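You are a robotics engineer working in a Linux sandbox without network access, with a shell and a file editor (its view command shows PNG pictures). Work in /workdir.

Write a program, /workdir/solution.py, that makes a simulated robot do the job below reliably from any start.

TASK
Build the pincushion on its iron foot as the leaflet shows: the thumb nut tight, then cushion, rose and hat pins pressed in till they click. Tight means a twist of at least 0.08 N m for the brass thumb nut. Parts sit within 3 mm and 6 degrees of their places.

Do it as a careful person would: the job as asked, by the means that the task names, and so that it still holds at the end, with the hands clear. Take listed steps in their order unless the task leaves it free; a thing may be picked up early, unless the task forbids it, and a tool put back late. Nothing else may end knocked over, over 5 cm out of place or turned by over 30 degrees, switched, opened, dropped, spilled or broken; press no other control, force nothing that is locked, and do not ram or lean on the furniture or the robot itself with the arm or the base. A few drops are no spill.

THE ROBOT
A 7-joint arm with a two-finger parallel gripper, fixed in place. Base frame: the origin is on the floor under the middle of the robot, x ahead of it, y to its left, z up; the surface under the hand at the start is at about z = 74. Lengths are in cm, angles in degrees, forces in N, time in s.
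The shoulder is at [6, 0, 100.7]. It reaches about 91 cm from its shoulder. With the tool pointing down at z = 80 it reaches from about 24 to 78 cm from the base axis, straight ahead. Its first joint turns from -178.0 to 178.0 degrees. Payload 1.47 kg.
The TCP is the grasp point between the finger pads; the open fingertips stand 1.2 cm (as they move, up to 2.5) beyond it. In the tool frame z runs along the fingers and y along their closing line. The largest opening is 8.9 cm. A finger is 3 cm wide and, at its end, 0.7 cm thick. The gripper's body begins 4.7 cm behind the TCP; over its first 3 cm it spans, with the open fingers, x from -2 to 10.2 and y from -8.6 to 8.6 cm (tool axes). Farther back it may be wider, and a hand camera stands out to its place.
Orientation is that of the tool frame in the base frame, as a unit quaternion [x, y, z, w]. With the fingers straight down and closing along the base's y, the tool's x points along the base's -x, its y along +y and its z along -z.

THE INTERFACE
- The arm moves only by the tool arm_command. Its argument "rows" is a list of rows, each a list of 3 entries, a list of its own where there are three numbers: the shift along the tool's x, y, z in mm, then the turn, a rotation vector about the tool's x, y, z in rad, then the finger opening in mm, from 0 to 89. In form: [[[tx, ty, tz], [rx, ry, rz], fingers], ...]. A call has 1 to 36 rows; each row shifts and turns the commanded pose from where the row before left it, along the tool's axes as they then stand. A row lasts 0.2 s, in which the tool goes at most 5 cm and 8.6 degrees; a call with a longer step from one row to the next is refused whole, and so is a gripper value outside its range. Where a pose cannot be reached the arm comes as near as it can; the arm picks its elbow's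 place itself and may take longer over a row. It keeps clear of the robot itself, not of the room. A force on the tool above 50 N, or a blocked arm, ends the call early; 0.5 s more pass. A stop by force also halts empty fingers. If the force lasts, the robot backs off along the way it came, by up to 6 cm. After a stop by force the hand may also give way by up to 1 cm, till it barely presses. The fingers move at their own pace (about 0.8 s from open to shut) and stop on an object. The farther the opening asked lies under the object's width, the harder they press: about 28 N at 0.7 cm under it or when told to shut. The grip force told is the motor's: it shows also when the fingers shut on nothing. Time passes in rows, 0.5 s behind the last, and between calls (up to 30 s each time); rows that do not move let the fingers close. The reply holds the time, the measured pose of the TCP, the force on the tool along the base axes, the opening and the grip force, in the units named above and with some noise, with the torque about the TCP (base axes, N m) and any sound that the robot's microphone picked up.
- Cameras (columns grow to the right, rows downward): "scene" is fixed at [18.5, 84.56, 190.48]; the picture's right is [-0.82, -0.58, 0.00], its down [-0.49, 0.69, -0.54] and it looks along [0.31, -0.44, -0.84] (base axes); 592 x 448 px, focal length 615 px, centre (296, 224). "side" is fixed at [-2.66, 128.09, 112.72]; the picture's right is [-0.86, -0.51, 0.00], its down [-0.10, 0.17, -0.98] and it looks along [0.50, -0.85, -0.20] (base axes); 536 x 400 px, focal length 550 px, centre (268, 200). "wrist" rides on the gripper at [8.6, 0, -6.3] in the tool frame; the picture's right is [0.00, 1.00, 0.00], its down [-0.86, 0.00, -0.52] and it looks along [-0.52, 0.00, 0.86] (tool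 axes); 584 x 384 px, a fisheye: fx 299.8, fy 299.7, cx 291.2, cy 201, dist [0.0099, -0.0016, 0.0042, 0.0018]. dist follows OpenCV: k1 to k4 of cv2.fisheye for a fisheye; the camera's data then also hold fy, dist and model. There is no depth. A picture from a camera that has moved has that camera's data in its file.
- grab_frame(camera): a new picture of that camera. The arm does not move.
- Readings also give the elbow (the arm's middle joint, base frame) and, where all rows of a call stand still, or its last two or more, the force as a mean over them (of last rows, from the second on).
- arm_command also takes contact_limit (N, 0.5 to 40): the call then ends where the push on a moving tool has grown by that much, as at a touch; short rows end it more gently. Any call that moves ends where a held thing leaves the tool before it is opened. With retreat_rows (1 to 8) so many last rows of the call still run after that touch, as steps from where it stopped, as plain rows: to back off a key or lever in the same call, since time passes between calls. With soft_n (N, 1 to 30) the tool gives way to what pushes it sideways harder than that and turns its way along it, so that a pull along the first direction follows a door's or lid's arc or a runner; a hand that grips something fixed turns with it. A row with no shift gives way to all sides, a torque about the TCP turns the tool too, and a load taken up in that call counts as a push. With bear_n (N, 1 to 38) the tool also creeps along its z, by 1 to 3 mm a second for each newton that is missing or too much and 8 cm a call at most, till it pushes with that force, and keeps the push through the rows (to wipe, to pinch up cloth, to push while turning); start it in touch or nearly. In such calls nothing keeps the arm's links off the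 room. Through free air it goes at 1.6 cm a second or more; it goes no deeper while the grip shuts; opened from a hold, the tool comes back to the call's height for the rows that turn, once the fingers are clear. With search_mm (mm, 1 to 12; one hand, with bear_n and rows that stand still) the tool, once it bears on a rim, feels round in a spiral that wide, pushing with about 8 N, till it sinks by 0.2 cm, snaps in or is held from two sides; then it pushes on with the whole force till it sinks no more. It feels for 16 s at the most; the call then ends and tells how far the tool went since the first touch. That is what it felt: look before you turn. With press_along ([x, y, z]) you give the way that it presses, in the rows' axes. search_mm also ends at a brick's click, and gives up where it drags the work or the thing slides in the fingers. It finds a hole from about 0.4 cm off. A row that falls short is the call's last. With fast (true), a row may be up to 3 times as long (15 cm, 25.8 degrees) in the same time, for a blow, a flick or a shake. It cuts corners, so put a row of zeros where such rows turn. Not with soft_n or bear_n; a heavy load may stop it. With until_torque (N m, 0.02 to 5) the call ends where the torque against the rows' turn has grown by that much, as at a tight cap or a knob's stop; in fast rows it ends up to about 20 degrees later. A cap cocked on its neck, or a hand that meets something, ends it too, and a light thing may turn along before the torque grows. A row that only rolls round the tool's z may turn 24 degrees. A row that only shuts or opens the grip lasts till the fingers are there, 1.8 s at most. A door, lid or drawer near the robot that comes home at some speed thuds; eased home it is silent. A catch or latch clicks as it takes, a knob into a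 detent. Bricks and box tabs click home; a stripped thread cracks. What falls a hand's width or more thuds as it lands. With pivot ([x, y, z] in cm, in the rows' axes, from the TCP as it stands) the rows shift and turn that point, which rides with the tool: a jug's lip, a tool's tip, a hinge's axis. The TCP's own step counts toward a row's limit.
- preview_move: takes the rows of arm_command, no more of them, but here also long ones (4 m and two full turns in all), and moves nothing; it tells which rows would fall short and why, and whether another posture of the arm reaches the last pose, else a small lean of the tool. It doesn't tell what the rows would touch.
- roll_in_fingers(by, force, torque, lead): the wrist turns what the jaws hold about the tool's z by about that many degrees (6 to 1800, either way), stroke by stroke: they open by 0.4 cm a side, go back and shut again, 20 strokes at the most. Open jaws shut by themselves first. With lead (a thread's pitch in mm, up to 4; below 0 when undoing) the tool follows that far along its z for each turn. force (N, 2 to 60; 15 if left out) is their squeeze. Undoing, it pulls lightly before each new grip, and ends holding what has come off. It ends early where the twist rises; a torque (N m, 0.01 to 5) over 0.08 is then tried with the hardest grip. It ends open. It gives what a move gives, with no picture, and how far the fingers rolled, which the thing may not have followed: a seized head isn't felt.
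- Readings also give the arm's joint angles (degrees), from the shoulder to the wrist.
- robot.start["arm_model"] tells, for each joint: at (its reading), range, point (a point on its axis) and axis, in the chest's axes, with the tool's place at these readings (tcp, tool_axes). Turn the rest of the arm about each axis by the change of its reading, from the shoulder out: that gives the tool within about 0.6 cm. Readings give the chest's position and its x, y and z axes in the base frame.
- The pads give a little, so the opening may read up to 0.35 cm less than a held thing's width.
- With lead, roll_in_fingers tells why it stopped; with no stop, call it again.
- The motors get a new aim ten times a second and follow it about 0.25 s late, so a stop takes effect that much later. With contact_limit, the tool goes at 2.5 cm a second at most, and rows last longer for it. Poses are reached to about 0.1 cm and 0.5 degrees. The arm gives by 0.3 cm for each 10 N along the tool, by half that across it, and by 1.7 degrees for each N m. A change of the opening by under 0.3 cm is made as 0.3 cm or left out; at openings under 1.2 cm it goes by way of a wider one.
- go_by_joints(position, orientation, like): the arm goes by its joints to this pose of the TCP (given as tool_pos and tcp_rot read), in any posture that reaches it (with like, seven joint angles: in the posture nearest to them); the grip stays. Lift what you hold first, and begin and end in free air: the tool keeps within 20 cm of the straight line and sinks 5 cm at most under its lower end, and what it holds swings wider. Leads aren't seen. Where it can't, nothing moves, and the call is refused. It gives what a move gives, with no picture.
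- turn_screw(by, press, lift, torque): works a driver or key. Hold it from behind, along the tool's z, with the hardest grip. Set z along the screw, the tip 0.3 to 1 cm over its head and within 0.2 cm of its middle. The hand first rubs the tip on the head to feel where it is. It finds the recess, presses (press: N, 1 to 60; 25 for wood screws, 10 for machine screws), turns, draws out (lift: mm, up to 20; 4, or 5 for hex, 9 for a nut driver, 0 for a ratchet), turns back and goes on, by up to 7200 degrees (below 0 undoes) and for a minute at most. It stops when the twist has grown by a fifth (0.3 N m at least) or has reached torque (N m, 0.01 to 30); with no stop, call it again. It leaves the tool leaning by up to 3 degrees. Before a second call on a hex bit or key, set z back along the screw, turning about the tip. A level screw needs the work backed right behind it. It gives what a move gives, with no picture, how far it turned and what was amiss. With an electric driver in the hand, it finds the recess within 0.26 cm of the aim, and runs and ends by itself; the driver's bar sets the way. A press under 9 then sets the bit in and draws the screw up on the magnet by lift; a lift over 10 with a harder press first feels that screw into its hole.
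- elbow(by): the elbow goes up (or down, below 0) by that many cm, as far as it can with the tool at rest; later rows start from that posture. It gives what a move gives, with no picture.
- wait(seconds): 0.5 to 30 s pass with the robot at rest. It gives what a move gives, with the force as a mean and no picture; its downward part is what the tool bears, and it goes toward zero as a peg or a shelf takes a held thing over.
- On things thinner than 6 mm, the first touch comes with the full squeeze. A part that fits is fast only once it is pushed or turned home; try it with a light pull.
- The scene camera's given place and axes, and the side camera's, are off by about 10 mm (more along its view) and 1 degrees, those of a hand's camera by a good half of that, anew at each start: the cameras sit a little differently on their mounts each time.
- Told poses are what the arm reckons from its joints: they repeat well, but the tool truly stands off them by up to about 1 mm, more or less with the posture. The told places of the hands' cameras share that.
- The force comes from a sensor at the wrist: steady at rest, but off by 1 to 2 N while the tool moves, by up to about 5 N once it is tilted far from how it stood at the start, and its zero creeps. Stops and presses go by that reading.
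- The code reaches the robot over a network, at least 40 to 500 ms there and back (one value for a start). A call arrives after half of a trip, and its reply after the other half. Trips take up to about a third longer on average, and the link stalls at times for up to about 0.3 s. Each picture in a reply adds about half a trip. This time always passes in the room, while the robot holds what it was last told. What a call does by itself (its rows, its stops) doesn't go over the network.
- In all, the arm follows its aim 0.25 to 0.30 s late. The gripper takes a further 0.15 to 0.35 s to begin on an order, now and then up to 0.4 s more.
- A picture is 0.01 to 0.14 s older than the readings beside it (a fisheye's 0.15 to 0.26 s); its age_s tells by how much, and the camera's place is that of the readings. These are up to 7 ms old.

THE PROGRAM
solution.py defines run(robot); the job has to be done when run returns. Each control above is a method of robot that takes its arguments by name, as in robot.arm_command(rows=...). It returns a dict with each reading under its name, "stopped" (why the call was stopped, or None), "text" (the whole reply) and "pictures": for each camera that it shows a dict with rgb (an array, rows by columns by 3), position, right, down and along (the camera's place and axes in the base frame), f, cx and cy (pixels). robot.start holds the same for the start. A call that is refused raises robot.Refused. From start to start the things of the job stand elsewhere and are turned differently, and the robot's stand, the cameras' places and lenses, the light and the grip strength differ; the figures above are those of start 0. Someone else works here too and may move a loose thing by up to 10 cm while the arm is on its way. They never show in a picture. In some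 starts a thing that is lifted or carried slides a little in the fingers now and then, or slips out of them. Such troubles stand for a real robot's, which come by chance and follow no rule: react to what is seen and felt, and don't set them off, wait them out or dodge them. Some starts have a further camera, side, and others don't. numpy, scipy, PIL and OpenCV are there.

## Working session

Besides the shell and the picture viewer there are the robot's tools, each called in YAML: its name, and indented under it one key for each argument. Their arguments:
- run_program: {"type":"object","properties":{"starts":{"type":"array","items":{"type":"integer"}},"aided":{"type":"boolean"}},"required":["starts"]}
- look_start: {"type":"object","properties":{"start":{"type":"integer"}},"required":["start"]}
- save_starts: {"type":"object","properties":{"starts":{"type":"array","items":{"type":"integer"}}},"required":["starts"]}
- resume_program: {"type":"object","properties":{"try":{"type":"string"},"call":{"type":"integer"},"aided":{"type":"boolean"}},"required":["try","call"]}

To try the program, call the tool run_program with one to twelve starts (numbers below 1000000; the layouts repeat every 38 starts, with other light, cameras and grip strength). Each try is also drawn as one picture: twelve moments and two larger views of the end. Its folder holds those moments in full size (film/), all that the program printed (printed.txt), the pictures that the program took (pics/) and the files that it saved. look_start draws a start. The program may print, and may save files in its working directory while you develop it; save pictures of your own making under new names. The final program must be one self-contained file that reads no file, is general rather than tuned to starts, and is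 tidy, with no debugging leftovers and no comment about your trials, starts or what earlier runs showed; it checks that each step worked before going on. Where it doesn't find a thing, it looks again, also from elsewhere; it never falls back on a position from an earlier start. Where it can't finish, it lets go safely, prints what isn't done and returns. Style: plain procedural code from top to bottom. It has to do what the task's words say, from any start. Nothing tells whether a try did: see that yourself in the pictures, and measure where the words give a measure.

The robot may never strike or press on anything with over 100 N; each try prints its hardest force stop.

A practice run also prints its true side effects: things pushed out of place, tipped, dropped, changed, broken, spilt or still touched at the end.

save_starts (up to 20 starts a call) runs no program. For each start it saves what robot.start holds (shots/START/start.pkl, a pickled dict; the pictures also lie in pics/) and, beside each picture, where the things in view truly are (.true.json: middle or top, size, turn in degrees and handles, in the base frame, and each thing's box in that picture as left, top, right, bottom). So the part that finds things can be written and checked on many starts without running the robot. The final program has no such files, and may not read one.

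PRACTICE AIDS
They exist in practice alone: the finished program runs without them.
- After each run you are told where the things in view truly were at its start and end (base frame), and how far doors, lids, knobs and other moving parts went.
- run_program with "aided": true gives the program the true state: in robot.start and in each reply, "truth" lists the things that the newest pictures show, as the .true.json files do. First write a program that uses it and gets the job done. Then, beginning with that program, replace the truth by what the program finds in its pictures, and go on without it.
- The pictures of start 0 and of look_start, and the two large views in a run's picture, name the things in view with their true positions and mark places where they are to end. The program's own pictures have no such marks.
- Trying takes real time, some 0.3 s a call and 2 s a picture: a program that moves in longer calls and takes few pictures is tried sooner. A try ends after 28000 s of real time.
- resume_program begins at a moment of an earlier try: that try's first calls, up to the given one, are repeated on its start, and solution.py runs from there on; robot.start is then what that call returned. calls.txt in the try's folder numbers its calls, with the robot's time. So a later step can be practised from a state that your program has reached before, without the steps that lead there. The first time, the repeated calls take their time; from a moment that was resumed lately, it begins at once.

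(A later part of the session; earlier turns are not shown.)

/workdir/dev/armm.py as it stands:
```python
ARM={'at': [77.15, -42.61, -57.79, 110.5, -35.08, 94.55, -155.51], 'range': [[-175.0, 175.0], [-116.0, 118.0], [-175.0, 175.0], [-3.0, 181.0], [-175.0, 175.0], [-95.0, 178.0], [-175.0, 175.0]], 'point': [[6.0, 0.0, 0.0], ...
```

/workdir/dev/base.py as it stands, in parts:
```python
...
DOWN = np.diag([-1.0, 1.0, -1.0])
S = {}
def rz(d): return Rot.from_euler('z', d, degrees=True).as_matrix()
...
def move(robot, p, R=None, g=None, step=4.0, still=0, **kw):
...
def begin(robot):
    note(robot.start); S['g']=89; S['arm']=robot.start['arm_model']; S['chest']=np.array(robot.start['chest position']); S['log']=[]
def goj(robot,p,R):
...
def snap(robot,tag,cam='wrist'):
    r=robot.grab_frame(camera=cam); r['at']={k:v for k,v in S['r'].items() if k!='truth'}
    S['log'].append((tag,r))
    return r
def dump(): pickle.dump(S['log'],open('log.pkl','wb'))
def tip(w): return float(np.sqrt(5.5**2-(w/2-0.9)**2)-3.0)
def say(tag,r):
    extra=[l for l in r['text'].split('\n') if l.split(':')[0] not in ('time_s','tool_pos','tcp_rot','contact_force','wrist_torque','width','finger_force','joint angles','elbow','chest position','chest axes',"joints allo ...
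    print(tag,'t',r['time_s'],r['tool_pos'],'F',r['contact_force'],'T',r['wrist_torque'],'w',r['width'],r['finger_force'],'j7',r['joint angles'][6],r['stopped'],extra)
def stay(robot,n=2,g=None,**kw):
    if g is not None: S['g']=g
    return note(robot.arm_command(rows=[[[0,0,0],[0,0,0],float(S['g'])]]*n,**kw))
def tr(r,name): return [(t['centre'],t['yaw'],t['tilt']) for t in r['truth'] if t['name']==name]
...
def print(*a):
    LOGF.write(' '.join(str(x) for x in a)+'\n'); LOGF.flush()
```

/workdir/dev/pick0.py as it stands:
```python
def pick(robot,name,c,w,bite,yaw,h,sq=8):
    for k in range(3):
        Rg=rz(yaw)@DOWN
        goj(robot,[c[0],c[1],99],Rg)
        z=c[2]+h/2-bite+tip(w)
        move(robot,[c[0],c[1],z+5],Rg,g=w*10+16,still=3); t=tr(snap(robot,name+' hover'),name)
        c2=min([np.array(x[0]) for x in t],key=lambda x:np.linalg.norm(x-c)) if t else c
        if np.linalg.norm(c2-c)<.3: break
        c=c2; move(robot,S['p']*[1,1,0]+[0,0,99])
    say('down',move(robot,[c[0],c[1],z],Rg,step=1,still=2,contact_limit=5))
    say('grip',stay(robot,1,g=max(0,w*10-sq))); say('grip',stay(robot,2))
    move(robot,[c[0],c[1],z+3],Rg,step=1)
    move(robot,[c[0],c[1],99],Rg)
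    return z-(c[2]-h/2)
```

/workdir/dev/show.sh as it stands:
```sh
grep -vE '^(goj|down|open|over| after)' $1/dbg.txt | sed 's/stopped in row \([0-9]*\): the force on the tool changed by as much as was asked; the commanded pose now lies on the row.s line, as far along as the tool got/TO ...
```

View /tmp/a.png

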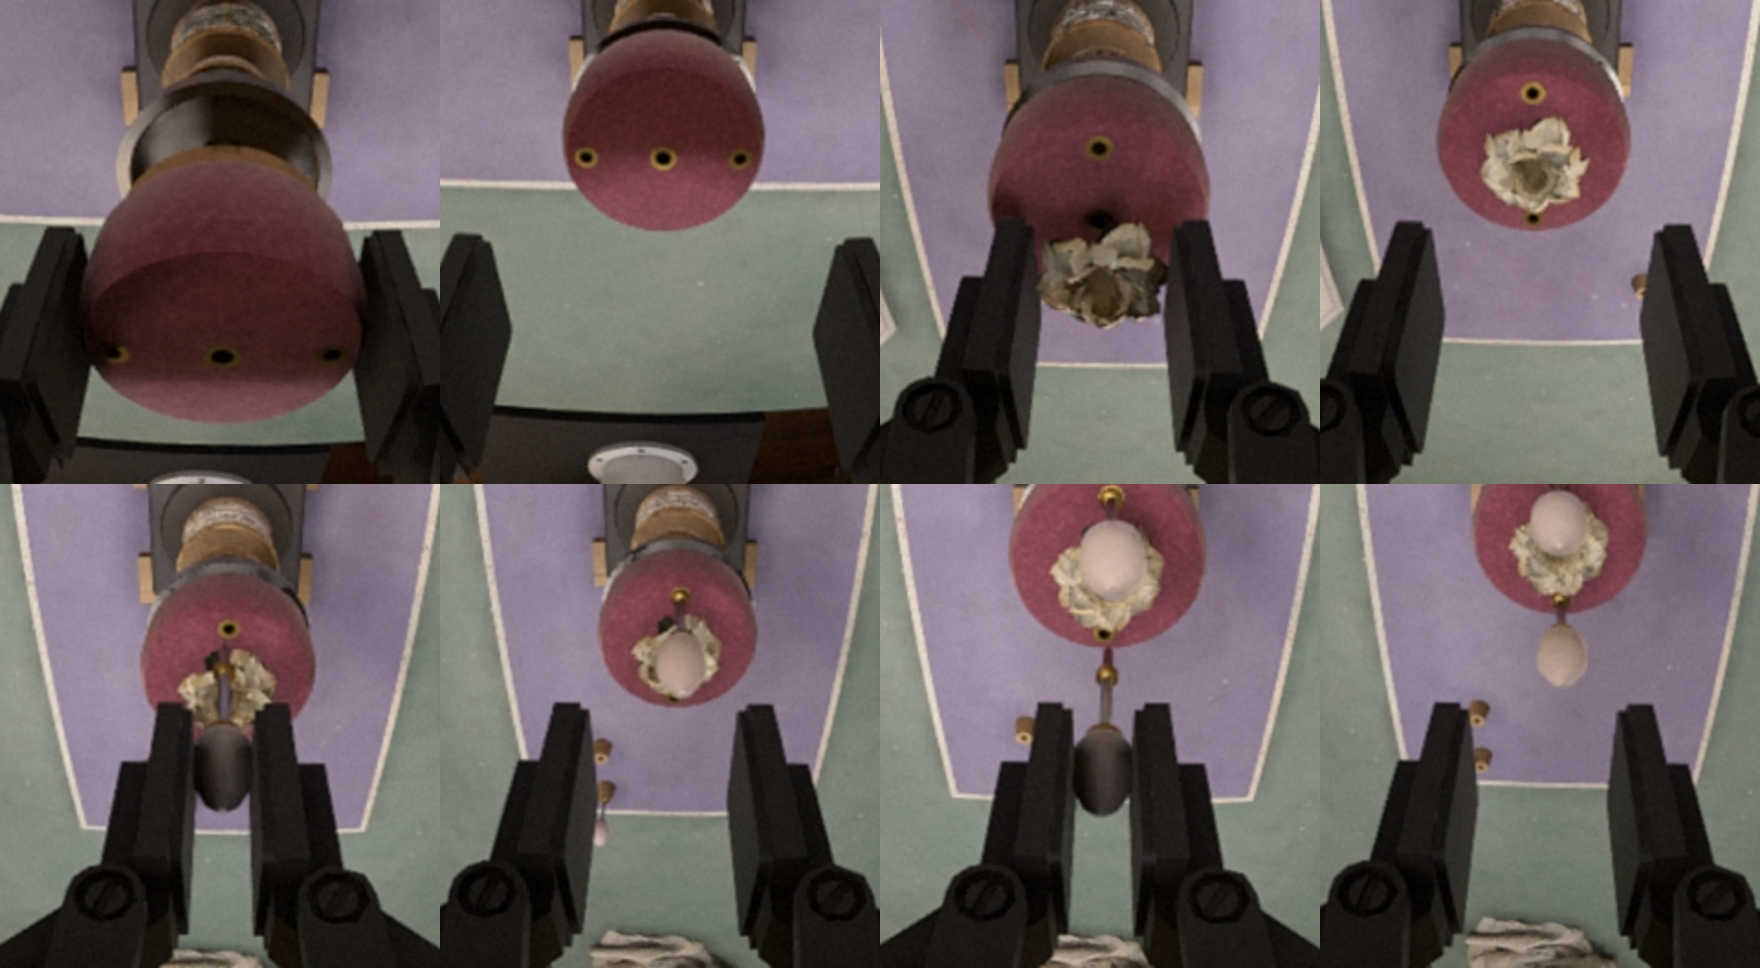

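```bash
cd /workdir; cat dev/base.py dev/armm.py dev/pick0.py > solution.py; cat >> solution.py <<'EOF'
def run(robot):
    begin(robot)
    F=np.array([59.5,-2,75.1])
    name='velvet cushion'
    below=pick(robot,name,np.array([55.0,-13.3,77.0]),5.7,2.0,53,3.8,sq=12)
    R=rz(180)@DOWN
    goj(robot,[F[0],F[1],100],R)
    say('over',move(robot,[F[0],F[1],89.3+below+0.7],R,still=2)); print(tr(snap(robot,name+' held'),name))
    say('in',move(robot,[F[0],F[1],86.5+below],R,step=0.1,contact_limit=3)); print('bottom at',S['p'][2]-below)
    for f in (15,18,20,22,24,27,30):
        r=stay(robot,8,bear_n=f,soft_n=1.5); say(f'press {f}',r); print('bottom at',S['p'][2]-below, tr(snap(robot,name+' on'),name))
        if 'snap' in r['text']: break
    say('ease',stay(robot,8,bear_n=2,soft_n=1))
    say('open',stay(robot,1,g=70))
    move(robot,[F[0],F[1],99],R,still=1); print(tr(snap(robot,name+' placed'),name))
    name='ivory paper rose'
    below=pick(robot,name,np.array([49.2,0.4,76.2]),3.1,1.1,45,2.2,sq=12)
    R=rz(90)@DOWN
    goj(robot,[F[0],F[1],100],R)
    say('over',move(robot,[F[0]+.25,F[1],90.9+below+0.7],R,still=2)); t=tr(snap(robot,name+' held'),name); print(t)
    say('in',move(robot,[F[0]+.25,F[1],89.0+below],R,step=0.1,contact_limit=3)); print('bottom at',S['p'][2]-below)
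    r=stay(robot,6,bear_n=10,search_mm=4); say(f'search',r); print('bottom at',S['p'][2]-below, tr(snap(robot,name+' on'),name))
    say('ease',stay(robot,8,bear_n=2,soft_n=1))
    say('open',stay(robot,1,g=45))
    move(robot,[F[0],F[1],99],R,still=1); print(tr(snap(robot,name+' placed'),name))
    name='pearl hat pin'
    for y,dy in ((-21.5,2.1),(-26.3,-2.1)):
        below=pick(robot,name,np.array([54,y,78.4]),1.4,1.7,-90,6.0,sq=14)
        R=rz(-90)@DOWN
        move(robot,S['p']+[0,0,4])
        goj(robot,[F[0],F[1]+dy,103],R)
        say('over',move(robot,[F[0],F[1]+dy,90.9+below+0.7],R,still=2)); t=tr(snap(robot,name+' held'),name); print(t)
        say('in',move(robot,[F[0],F[1]+dy,88.5+below],R,step=0.1,contact_limit=3)); print('bottom at',S['p'][2]-below)
        for f in (6,8,11,14,18,22):
            r=stay(robot,8,bear_n=f,soft_n=1); say(f'press {f}',r); print('bottom at',S['p'][2]-below, tr(snap(robot,name+' on'),name))
            if 'snap' in r['text']: break
        say('ease',stay(robot,8,bear_n=1,soft_n=1))
        print(tr(snap(robot,name+' placed'),name))
        say('open',stay(robot,1,g=30))
        print(tr(snap(robot,name+' placed'),name))
        move(robot,[F[0],F[1]+dy,102],R,still=1); print(tr(snap(robot,name+' placed'),name))
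    for k in range(4):
        robot.wait(seconds=5); print(tr(snap(robot,name+' placed'),name))
    dump()
EOF
```

```text
(no output)
```

resume_program:
  try: "008_start35"
  call: 97
  aided: true

```text
start 35: the program ran to its end; ended at 491 s after 96 calls; force stops 0; side effects: none; picture: runs/010_start35/film.png
truly, at the start (base frame, cm): lace bobbin middle [69.2, 13.9, 77.3], turned 85.0 degrees; pearl collar middle [71.8, -7.3, 75.7], turned 18.0 degrees; green ribbon bobbin middle [57.1, 24.5, 76.6], turned -27.0 degrees; tart tin middle [65.5, -14.0, 75.7], turned -90.0 degrees; brass thumb nut middle [69.1, -23.4, 76.1], turned -38.0 degrees; velvet cushion middle [55.0, -13.3, 77.0], turned -37.0 degrees; ivory paper rose middle [49.2, 0.4, 76.2], turned 158.0 degrees; pearl hat pin middle [54.0, -21.5, 78.4], turned -90.0 degrees; pearl hat pin middle [54.0, -26.3, 78.4], turned -90.0 degrees; iron foot middle [59.5, -2.0, 81.7], turned -90.0 degrees; lilac project board middle [59.5, -2.0, 75.3], turned -90.0 degrees
truly, at the end (base frame, cm): lace bobbin middle [59.6, -2.0, 80.3], turned 66.0 degrees; pearl collar middle [59.6, -2.0, 83.1], turned -34.0 degrees; green ribbon bobbin middle [59.5, -2.0, 85.2], turned -46.0 degrees; tart tin middle [59.5, -2.1, 87.3], turned -144.0 degrees; velvet cushion middle [59.5, -2.1, 88.9], turned 91.0 degrees; ivory paper rose middle [49.1, -1.7, 76.1], turned -150.0 degrees; pearl hat pin middle [59.5, 0.0, 92.6], turned -88.0 degrees; pearl hat pin middle [59.5, -4.1, 92.6], turned -90.0 degrees; iron foot middle [59.5, -2.0, 81.7], turned -90.0 degrees; lilac project board middle [59.5, -2.0, 75.3], turned -90.0 degrees; pincushion leaflet middle [86.1, 2.5, 87.3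], turned -89.0 degrees
```

```bash
cd /workdir; sh dev/show.sh $(ls -d runs/010*)
```

```text
grip t 329.4 [54.97, -13.31, 79.03] F [-0.2, 0.4, 0.6] T [-0.06, -0.03, 0.0] w 5.78 26.9 j7 110.8 None ['mean force: [0.04, 0.24, 0.52]']
grip t 330.4 [54.97, -13.31, 79.03] F [-0.2, 0.0, 0.7] T [-0.03, -0.02, 0.01] w 5.78 27.8 j7 110.8 None ['mean force: [0.02, 0.27, 0.67]']
[([59.4, -1.9, 91.9], 90.0, 1)]
in t 345.2 [59.51, -1.96, 91.04] F [0.2, 0.4, 1.3] T [-0.08, 0.02, 0.0] w 5.78 28.0 j7 -1.8 TOUCH32 ["TOUCH32"]
bottom at 87.09728670836104
press 15 t 347.5 [59.6, -1.93, 91.0] F [-1.5, -0.3, 14.5] T [-0.12, 0.05, 0.0] w 5.81 28.0 j7 -1.3 None ['mean force: [-1.94, 0.16, 12.4]']
bottom at 87.05728670836103 [([59.5, -2.0, 89.0], 90.0, 0)]
press 18 t 349.9 [59.59, -1.94, 91.01] F [0.3, 0.6, 16.7] T [-0.04, 0.01, 0.0] w 5.81 27.8 j7 -1.3 None ['mean force: [-1.33, 0.34, 17.0]']
bottom at 87.06728670836104 [([59.5, -2.0, 89.0], 90.0, 0)]
press 20 t 352.2 [59.6, -1.95, 90.99] F [-0.6, 0.7, 19.4] T [-0.05, 0.1, 0.0] w 5.81 28.3 j7 -1.3 None ['mean force: [-0.87, 0.69, 19.26]']
bottom at 87.04728670836103 [([59.5, -2.0, 89.0], 90.0, 0)]
press 22 t 354.6 [59.58, -1.95, 90.9] F [-2.4, 0.6, 22.6] T [-0.03, 0.09, 0.0] w 5.81 27.9 j7 -1.3 None ['mean force: [-1.61, 0.14, 21.13]', 'heard: snap']
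bottom at 86.95728670836104 [([59.5, -2.0, 88.9], 90.0, 0)]
ease t 357.0 [59.48, -1.96, 90.91] F [0.4, 0.4, 2.9] T [-0.05, 0.03, 0.0] w 5.78 28.4 j7 -1.4 None ['mean force: [2.49, 0.1, 5.08]']
[([59.5, -2.0, 88.9], 90.0, 0)]
grip t 369.8 [49.2, 0.34, 78.74] F [-1.0, 0.4, 3.4] T [-0.07, 0.01, 0.0] w 2.87 24.3 j7 136.1 None ['mean force: [-0.53, 0.16, 1.82]']
grip t 371.1 [49.21, 0.34, 78.74] F [-0.8, 0.2, 3.2] T [-0.05, 0.03, 0.0] w 2.87 24.4 j7 136.1 None ['mean force: [-0.85, 0.19, 3.38]']
[([49.1, -1.7, 76.1], -150.0, 156)]
in t 382.5 [59.75, -2.0, 93.33] F [0.2, 0.2, 1.4] T [-0.03, 0.0, 0.0] w 1.95 0.2 j7 87.8 TOUCH22 ["TOUCH22"]
bottom at 89.76854415013726
search t 399.7 [59.77, -1.93, 93.33] F [-0.3, -0.5, 8.6] T [0.01, 0.17, 0.0] w 1.91 0.0 j7 88.0 None ['mean force: [-0.47, -0.22, 8.24]', 'the tool went since the first touch: [0.01, 0.06, 0.0]']
bottom at 89.76854415013726 [([49.1, -1.7, 76.1], -150.0, 156)]
ease t 402.1 [59.64, -1.92, 93.33] F [1.1, -0.3, 2.6] T [-0.02, -0.06, 0.0] w 1.91 0.7 j7 88.0 None ['mean force: [1.08, -0.26, 3.22]']
[([49.1, -1.7, 76.1], -150.0, 156)]
grip t 416.0 [53.98, -21.52, 82.19] F [0.0, 0.2, 0.6] T [-0.04, 0.01, 0.0] w 1.35 27.5 j7 -114.1 None ['mean force: [0.05, 0.31, 0.59]']
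grip t 417.0 [53.98, -21.52, 82.19] F [0.2, 0.3, 0.9] T [-0.05, 0.03, 0.0] w 1.35 28.2 j7 -114.1 None ['mean force: [0.1, 0.29, 0.65]']
[([59.5, 0.1, 94.6], -90.0, 1), ([54.0, -26.3, 78.4], -90.0, 0)]
in t 427.7 [59.5, 0.11, 96.95] F [-0.1, 0.4, 1.1] T [-0.04, 0.01, 0.0] w 1.35 27.3 j7 -90.1 TOUCH17 ["TOUCH17"]
bottom at 90.1536375665355
press 6 t 429.9 [59.55, 0.15, 96.77] F [-0.9, 0.7, 5.5] T [0.0, 0.03, -0.01] w 1.35 27.9 j7 -90.1 None ['mean force: [-0.57, 0.66, 4.72]']
bottom at 89.97363756653549 [([59.6, 0.2, 92.9], -90.0, 1), ([54.0, -26.3, 78.4], -90.0, 0)]
press 8 t 432.3 [59.57, 0.12, 96.34] F [-0.4, 1.1, 7.5] T [-0.03, 0.08, -0.01] w 1.35 28.4 j7 -90.1 None ['mean force: [-0.43, 0.78, 6.02]', 'heard: snap']
bottom at 89.5436375665355 [([59.6, 0.2, 92.5], -90.0, 1), ([54.0, -26.3, 78.4], -90.0, 0)]
ease t 434.7 [59.45, 0.08, 96.43] F [-0.1, 0.5, 0.1] T [-0.06, -0.01, 0.0] w 1.35 28.3 j7 -90.1 None ['mean force: [0.26, 0.59, 2.13]']
[([59.5, 0.1, 92.6], -90.0, 1), ([54.0, -26.3, 78.4], -90.0, 0)]
[([59.5, 0.1, 92.6], -90.0, 1), ([54.0, -26.3, 78.4], -90.0, 0)]
[([59.5, 0.1, 92.6], -90.0, 1), ([54.0, -26.3, 78.4], -90.0, 0)]
grip t 447.1 [53.97, -26.21, 82.23] F [0.1, 0.3, 0.5] T [-0.05, 0.02, 0.0] w 1.35 28.1 j7 -119.0 None ['mean force: [0.13, 0.36, 0.43]']
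grip t 448.1 [53.97, -26.21, 82.23] F [0.1, 0.3, 0.7] T [-0.05, 0.0, 0.0] w 1.35 27.8 j7 -119.0 None ['mean force: [0.14, 0.3, 0.54]']
[([59.5, 0.1, 92.6], -90.0, 1), ([59.5, -4.2, 94.6], -90.0, 1)]
in t 458.0 [59.59, -4.18, 97.59] F [0.2, 0.1, 1.5] T [-0.02, 0.05, 0.01] w 1.35 28.3 j7 -94.7 TOUCH13 ["TOUCH13"]
bottom at 90.7936375665355
press 6 t 460.2 [59.57, -4.15, 96.93] F [-0.3, 0.0, 3.7] T [-0.07, 0.06, 0.0] w 1.35 28.0 j7 -94.7 None ['mean force: [-0.05, 0.13, 2.87]']
bottom at 90.1336375665355 [([59.6, -0.1, 92.7], -88.0, 2), ([59.6, -4.2, 93.1], -90.0, 1)]
press 8 t 462.6 [59.58, -4.19, 96.37] F [0.2, 0.1, 4.8] T [-0.08, 0.09, 0.01] w 1.35 27.8 j7 -94.7 None ['mean force: [-0.34, -0.15, 5.21]', 'heard: snap']
bottom at 89.5736375665355 [([59.5, -0.2, 92.7], -88.0, 2), ([59.6, -4.3, 92.6], -90.0, 1)]
ease t 465.0 [59.49, -4.16, 96.4] F [0.2, 0.4, 0.8] T [-0.04, 0.01, 0.0] w 1.35 27.9 j7 -94.7 None ['mean force: [0.43, 0.38, 1.39]']
[([59.4, -0.1, 92.7], -88.0, 2), ([59.5, -4.2, 92.6], -90.0, 1)]
[([59.5, 0.0, 92.6], -88.0, 1), ([59.5, -4.1, 92.6], -90.0, 1)]
[([59.5, 0.0, 92.6], -88.0, 1), ([59.5, -4.1, 92.6], -90.0, 1)]
[([59.5, 0.0, 92.6], -88.0, 1), ([59.5, -4.1, 92.6], -90.0, 1)]
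[([59.5, 0.0, 92.6], -88.0, 1), ([59.5, -4.1, 92.6], -90.0, 1)]
[([59.5, 0.0, 92.6], -88.0, 1), ([59.5, -4.1, 92.6], -90.0, 1)]
[([59.5, 0.0, 92.6], -88.0, 1), ([59.5, -4.1, 92.6], -90.0, 1)]
```

```bash
cd /workdir; cat dev/base.py dev/armm.py dev/pick0.py > solution.py; cat >> solution.py <<'EOF'
def run(robot):
    begin(robot)
    name='ivory paper rose'
    c=np.array(tr(robot.start,name)[0][0]); print(c)
    base=c[2]-1.1
    for yaw,bite,sq in [(60,1.1,22),(80,1.1,22),(100,1.1,22),(120,1.1,22),(140,1.1,22),(160,1.1,22),(40,1.6,22),(60,1.6,22),(80,1.6,22),(100,1.6,22),(120,0.7,22),(140,0.7,22)]:
        Rg=rz(yaw)@DOWN
        z=base+2.2-bite+tip(2.9)
        if yaw==60 and bite==1.1: goj(robot,[c[0],c[1],92],Rg)
        move(robot,[c[0],c[1],z+4],Rg,g=44,still=2); t=tr(snap(robot,name+' hover'),name); print('==',yaw,bite,t)
        c=np.array(t[0][0])
        if t[0][2]>10: break
        move(robot,[c[0],c[1],z],Rg,step=1,still=1,contact_limit=5)
        say('grip',stay(robot,1,g=sq)); say('grip',stay(robot,1))
        say('lift',move(robot,[c[0],c[1],z+1.5],Rg,step=.5,still=2)); print(tr(snap(robot,name+' held'),name))
        say('set',move(robot,[c[0],c[1],z-.5],Rg,step=.1,contact_limit=1.5))
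        stay(robot,1,g=44)
    dump()
EOF
```

```text
(no output)
```

run_program:
  starts: [21,25,18]
  aided: true

```text
start 21: the program ran to its end; ended at 20 s after 12 calls; force stops 0; side effects: none; picture: runs/011_start21/film.png
truly, at the start (base frame, cm): lace bobbin middle [69.2, 13.0, 77.3], turned -83.0 degrees; pearl collar middle [63.9, 29.0, 75.7], turned -176.0 degrees; green ribbon bobbin middle [68.9, 4.2, 76.6], turned -120.0 degrees; tart tin middle [65.5, -4.0, 75.7], turned -90.0 degrees; brass thumb nut middle [69.0, -12.5, 76.1], turned -94.0 degrees; velvet cushion middle [62.5, -19.4, 77.0], turned 20.0 degrees; ivory paper rose middle [43.6, 20.3, 75.1], turned 73.0 degrees; pearl hat pin middle [54.0, -11.5, 78.4], turned -90.0 degrees; pearl hat pin middle [54.0, -16.3, 78.4], turned -90.0 degrees; iron foot middle [59.5, 8.0, 81.7], turned -90.0 degrees; lilac project board middle [59.5, 8.0, 75.3], turned -90.0 degrees
truly, at the end (base frame, cm): lace bobbin middle [69.2, 13.0, 77.3], turned -83.0 degrees; pearl collar middle [63.9, 29.0, 75.7], turned -176.0 degrees; green ribbon bobbin middle [68.9, 4.2, 76.6], turned -120.0 degrees; tart tin middle [65.5, -4.0, 75.7], turned -90.0 degrees; brass thumb nut middle [69.0, -12.5, 76.1], turned -94.0 degrees; velvet cushion middle [62.5, -19.4, 77.0], turned 20.0 degrees; ivory paper rose middle [43.9, 20.0, 75.0], turned 66.0 degrees; pearl hat pin middle [54.0, -11.5, 78.4], turned -90.0 degrees; pearl hat pin middle [54.0, -16.3, 78.4], turned -90.0 degrees; iron foot middle [59.5, 8.0, 81.7], turned -90.0 degrees; lilac project board middle [59.5, 8.0, 75.3], turned -90.0 degrees; pincushion leaflet middle [85.9, 15.7, 87.3], turned -91.0 degrees

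start 25: the program ran to its end; ended at 23 s after 12 calls; force stops 0; side effects: none; picture: runs/011_start25/film.png
truly, at the start (base frame, cm): lace bobbin middle [67.2, 44.2, 77.3], turned -50.0 degrees; pearl collar middle [69.0, 51.9, 75.7], turned -105.0 degrees; green ribbon bobbin middle [68.0, 27.6, 76.6], turned 176.0 degrees; tart tin middle [64.7, 16.2, 75.7], turned -11.0 degrees; brass thumb nut middle [69.9, 9.1, 76.1], turned 21.0 degrees; velvet cushion middle [62.4, 7.7, 77.0], turned 162.0 degrees; ivory paper rose middle [44.1, 22.7, 75.1], turned 85.0 degrees; pearl hat pin middle [54.0, 8.5, 78.4], turned -90.0 degrees; pearl hat pin middle [54.0, 3.7, 78.4], turned -90.0 degrees; iron foot middle [59.5, 28.0, 81.7], turned -90.0 degrees; lilac project board middle [59.5, 28.0, 75.3], turned -90.0 degrees
truly, at the end (base frame, cm): lace bobbin middle [67.2, 44.2, 77.3], turned -50.0 degrees; pearl collar middle [69.0, 51.9, 75.7], turned -105.0 degrees; green ribbon bobbin middle [68.0, 27.6, 76.6], turned 176.0 degrees; tart tin middle [64.7, 16.2, 75.7], turned -11.0 degrees; brass thumb nut middle [69.9, 9.1, 76.1], turned 21.0 degrees; velvet cushion middle [62.4, 7.7, 77.0], turned 162.0 degrees; ivory paper rose middle [43.6, 22.3, 74.9], turned 104.0 degrees; pearl hat pin middle [54.0, 8.5, 78.4], turned -90.0 degrees; iron foot middle [59.5, 28.0, 81.7], turned -90.0 degrees; lilac project board middle [59.5, 28.0, 75.3], turned -90.0 degrees; pincushion leaflet middle [86.0, 28.0, 87.3], turned -90.0 degrees

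start 18: the program ran to its end; ended at 20 s after 12 calls; force stops 0; side effects: none; picture: runs/011_start18/film.png
truly, at the start (base frame, cm): lace bobbin middle [67.3, 34.7, 77.3], turned -9.0 degrees; pearl collar middle [65.3, 16.0, 75.7], turned -133.0 degrees; green ribbon bobbin middle [71.8, 19.5, 76.6], turned 3.0 degrees; tart tin middle [66.9, -4.6, 75.7], turned -95.0 degrees; brass thumb nut middle [65.5, -12.5, 76.1], turned -90.0 degrees; velvet cushion middle [54.5, -4.0, 77.0], turned -90.0 degrees; ivory paper rose middle [42.9, 13.2, 75.1], turned -96.0 degrees; pearl hat pin middle [54.0, -11.5, 78.4], turned -90.0 degrees; pearl hat pin middle [54.0, -16.3, 78.4], turned -90.0 degrees; iron foot middle [59.5, 8.0, 81.7], turned -90.0 degrees; lilac project board middle [59.5, 8.0, 75.3], turned -90.0 degrees
truly, at the end (base frame, cm): lace bobbin middle [67.3, 34.7, 77.3], turned -9.0 degrees; pearl collar middle [65.3, 16.0, 75.7], turned -133.0 degrees; green ribbon bobbin middle [71.8, 19.5, 76.6], turned 3.0 degrees; tart tin middle [66.9, -4.6, 75.7], turned -95.0 degrees; brass thumb nut middle [65.5, -12.5, 76.1], turned -90.0 degrees; velvet cushion middle [54.5, -4.0, 77.0], turned -90.0 degrees; ivory paper rose middle [43.6, 12.8, 74.9], turned -91.0 degrees; pearl hat pin middle [54.0, -11.5, 78.4], turned -90.0 degrees; pearl hat pin middle [54.0, -16.3, 78.4], turned -90.0 degrees; iron foot middle [59.5, 8.0, 81.7], turned -90.0 degrees; lilac project board middle [59.5, 8.0, 75.3], turned -90.0 degrees; pincushion leaflet middle [86.5, 8.5, 87.3], turned -91.0 degrees
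```

```bash
cd /workdir; for d in runs/011*; do echo $d; sh dev/show.sh $d | sed 's/ T \[[^]]*\]//; s/j7 [-0-9.]*//; s/\[.mean force[^]]*\].\]//; s/ t [0-9.]*//' | awk '/^grip/{n++; if(n%2) next} {print}' | grep -v '^set' | tr '\n' ' ' | sed 's/==/\n/g'; echo; done
```

```text
runs/011_start18
[42.9 13.2 75.1] 
 60 1.1 [([42.9, 13.2, 75.1], -96.0, 0)] grip [42.92, 13.23, 77.63] F [-0.1, 0.1, 2.7] w 2.84 16.7  None  lift [42.9, 13.19, 79.01] F [-0.2, 0.2, -0.1] w 2.84 15.7  None  [([42.8, 13.1, 76.5], -92.0, 4)] 
 80 1.1 [([43.6, 12.8, 74.9], -91.0, 38)] 
runs/011_start21
[43.6 20.3 75.1] 
 60 1.1 [([43.6, 20.3, 75.1], 73.0, 0)] grip [43.71, 20.31, 77.75] F [-0.3, -0.6, 4.9] w 2.85 15.3  None  lift [43.46, 20.27, 78.61] F [-0.3, 0.1, 0.1] w 2.11 0.1  stopped in row 3: the held thing left the tool; the commanded pose is now the measured one ['stopped in row 3: the held thing left the tool; the commanded pose is now the measured one'] [([43.9, 20.0, 75.0], 66.0, 34)] 
 80 1.1 [([43.9, 20.0, 75.0], 66.0, 34)] 
runs/011_start25
[44.1 22.7 75.1] 
 60 1.1 [([44.1, 22.7, 75.1], 85.0, 0)] grip [44.14, 22.71, 77.62] F [-0.4, 0.1, 2.5] w 2.73 13.3  None  lift [44.1, 22.67, 79.0] F [0.2, -0.1, -0.1] w 2.73 14.0  None  [([44.2, 22.9, 76.5], 95.0, 6)] 
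 80 1.1 [([43.6, 22.3, 74.9], 104.0, 39)] 
```

```bash
cd /workdir; cat > dev/cal0.py <<'EOF'
import sys; sys.path.insert(0,'/workdir/dev')
import numpy as np, cv2, pickle
from scipy.spatial.transform import Rotation as Rot
from PIL import Image
def rz(d): return Rot.from_euler('z', d, degrees=True).as_matrix()
M0=np.array([[0,1,0],[-0.8559,0,-0.5171],[-0.5171,0,0.8559]]).T
def mk(r):
    p=r['pictures']['wrist']; at=r['at']
    C=np.array([p['right'],p['down'],p['along']]).T
    R=C@M0.T
    return dict(pic=p,rgb=p['rgb'],R=R,cam=np.array(p['position']),p=np.array(at['tool_pos']),w=at['width'],truth=r.get('truth'))
def views_of(path):
    log=pickle.load(open(path,'rb'))
    V=[dict(mk(r),tag=t) for t,r in log]
    off=np.median([v['R'].T@(v['cam']-v['p']) for v in V],0)
    for v in V: v['p']=v['cam']-v['R']@off
    return V
def project(v,X,m):
    pos=v['p']+v['R']@m[:3]; C=v['R']@Rot.from_rotvec(m[3:6]).as_matrix()@M0
    Y=(X-pos)@C; p=v['pic']
    r=np.hypot(Y[...,0],Y[...,1])+1e-9; th=np.arctan2(r,Y[...,2]); k=p['dist']; t2=th*th
    d=th*(1+t2*(k[0]+t2*(k[1]+t2*(k[2]+t2*k[3]))))/r
    return np.stack([Y[...,0]*d*p['f']+p['cx'],Y[...,1]*d*p['fy']+p['cy']],-1)
def sample(img,uv):
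    uv=uv.astype(np.float32); s=uv.shape[:-1]
    o=cv2.remap(img,uv.reshape(-1,s[-1],2),None,cv2.INTER_LINEAR,borderMode=cv2.BORDER_REPLICATE)
    return o.reshape(s+img.shape[2:])
def board_pts(b):
    hx,hy=12.5-b[4],28-b[4]
    P=[];N=[]
    for s in (-1,1):
        for y in np.arange(-26.5,26.6,0.5): P.append([s*hx,y,0]);N.append([s,0,0])
        for x in np.arange(-11,11.1,0.5): P.append([x,s*hy,0]);N.append([0,s,0])
    R=rz(b[3]); P=np.array(P);N=np.array(N,float)
    return P@R.T+b[:3],N@R.T
def calibrate(V,F,verbose=False):
    x=np.r_[8.6,0,-6.3,0,0,0,F[0],F[1],75.1,0,0.6]; x0=x.copy()
    sig=np.r_[.5,.5,.5,.01,.01,.01,3,3,1,3,.1]
    for v in V:
        L=np.log(cv2.GaussianBlur(v['rgb'].astype(np.float32),(0,0),.7)+10)
        v['g']=L[...,1]
    for it,Lp in enumerate([14,12,8,6,4,3,2,2,2,2]):
        A=[];b=[];W=[];idx=[]
        for k,v in enumerate(V):
            def uv(x): return project(v,board_pts(x[6:])[0],x)
            P,N=board_pts(x[6:]); u=uv(x)
            T=np.cross([0,0,1.],N)
            t=project(v,P+.01*T,x)-u; n=np.stack([t[:,1],-t[:,0]],1); n/=np.linalg.norm(n,axis=1,keepdims=True)
            n*=np.sign(((project(v,P+.01*N,x)-u)*n).sum(1))[:,None]
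            s=np.arange(-Lp-1,Lp+1.1,.5)
            pr=sum(sample(v['g'],u[:,None]+s[None,:,None]*n[:,None]+o*np.stack([-n[:,1],n[:,0]],1)[:,None]) for o in (-1.5,0,1.5))/3
            d=pr[:,2:]-pr[:,:-2]; j=d[:,1:-1].argmax(1)+1; i=np.arange(len(d))
            dd=d[i,j]; sub=.5*(d[i,j-1]-d[i,j+1])/np.minimum(d[i,j-1]-2*dd+d[i,j+1],-1e-6)
            off=s[j+1]+.5*np.clip(sub,-1,1)
            ok=(u[:,0]>8)&(u[:,0]<576)&(u[:,1]>8)&(u[:,1]<376)&(dd>.03)&(pr.min(1)>3.9)
            J=np.stack([((uv(x+np.eye(11)[q]*1e-4)-u)*n).sum(1)/1e-4 for q in range(11)],1)
            A.append(J[ok]);b.append(off[ok]);idx+=[k]*ok.sum()
        A=np.vstack(A);b=np.concatenate(b); dx=np.zeros(11)
        for c in (Lp,Lp*.6,Lp*.4):
            w=np.clip(1-((b-A@dx)/max(c,1))**2,0,1)**2
            dx=np.linalg.solve(A.T@(A*w[:,None])+np.diag(1/sig**2),A.T@(w*b)+(x0-x)/sig**2)
        x=x+dx
    res=b-A@dx; idx=np.array(idx)
    if verbose: print([round(float(np.sqrt(np.mean(res[(idx==k)&(w>0)]**2))),2) for k in range(len(V))],len(b),(w>0).sum())
    return x
if __name__=='__main__':
    np.set_printoptions(precision=3,suppress=True,linewidth=150)
    for s,F in ((1,(59.5,23)),(2,(59.5,8))):
        V=[v for v in views_of(f'/workdir/runs/006_start{s}/log.pkl') if v['tag']=='cal']
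        print(calibrate(V,F,True)); print(calibrate(V[:4],F,True))
EOF
python3 dev/cal0.py
```

```text
[0.19, 0.18, 0.17, 0.15, 0.22, 0.17] 1260 1224
[ 8.755  0.885 -6.524 -0.007  0.003 -0.005 59.572 23.023 75.047  0.007  0.609]
[0.17, 0.17, 0.18, 0.14] 875 854
[ 8.767  0.885 -6.431 -0.007  0.002 -0.008 59.569 23.031 74.971  0.14   0.617]
[0.19, 0.23, 0.2, 0.23, 0.22, 0.21] 1298 1272
[ 8.655 -0.693 -6.871 -0.002 -0.001  0.007 59.655  7.906 75.098 -0.188  0.62 ]
[0.2, 0.22, 0.19, 0.21] 888 873
[ 8.654 -0.698 -6.359 -0.002 -0.001  0.006 59.651  7.899 74.598 -0.14   0.624]
```

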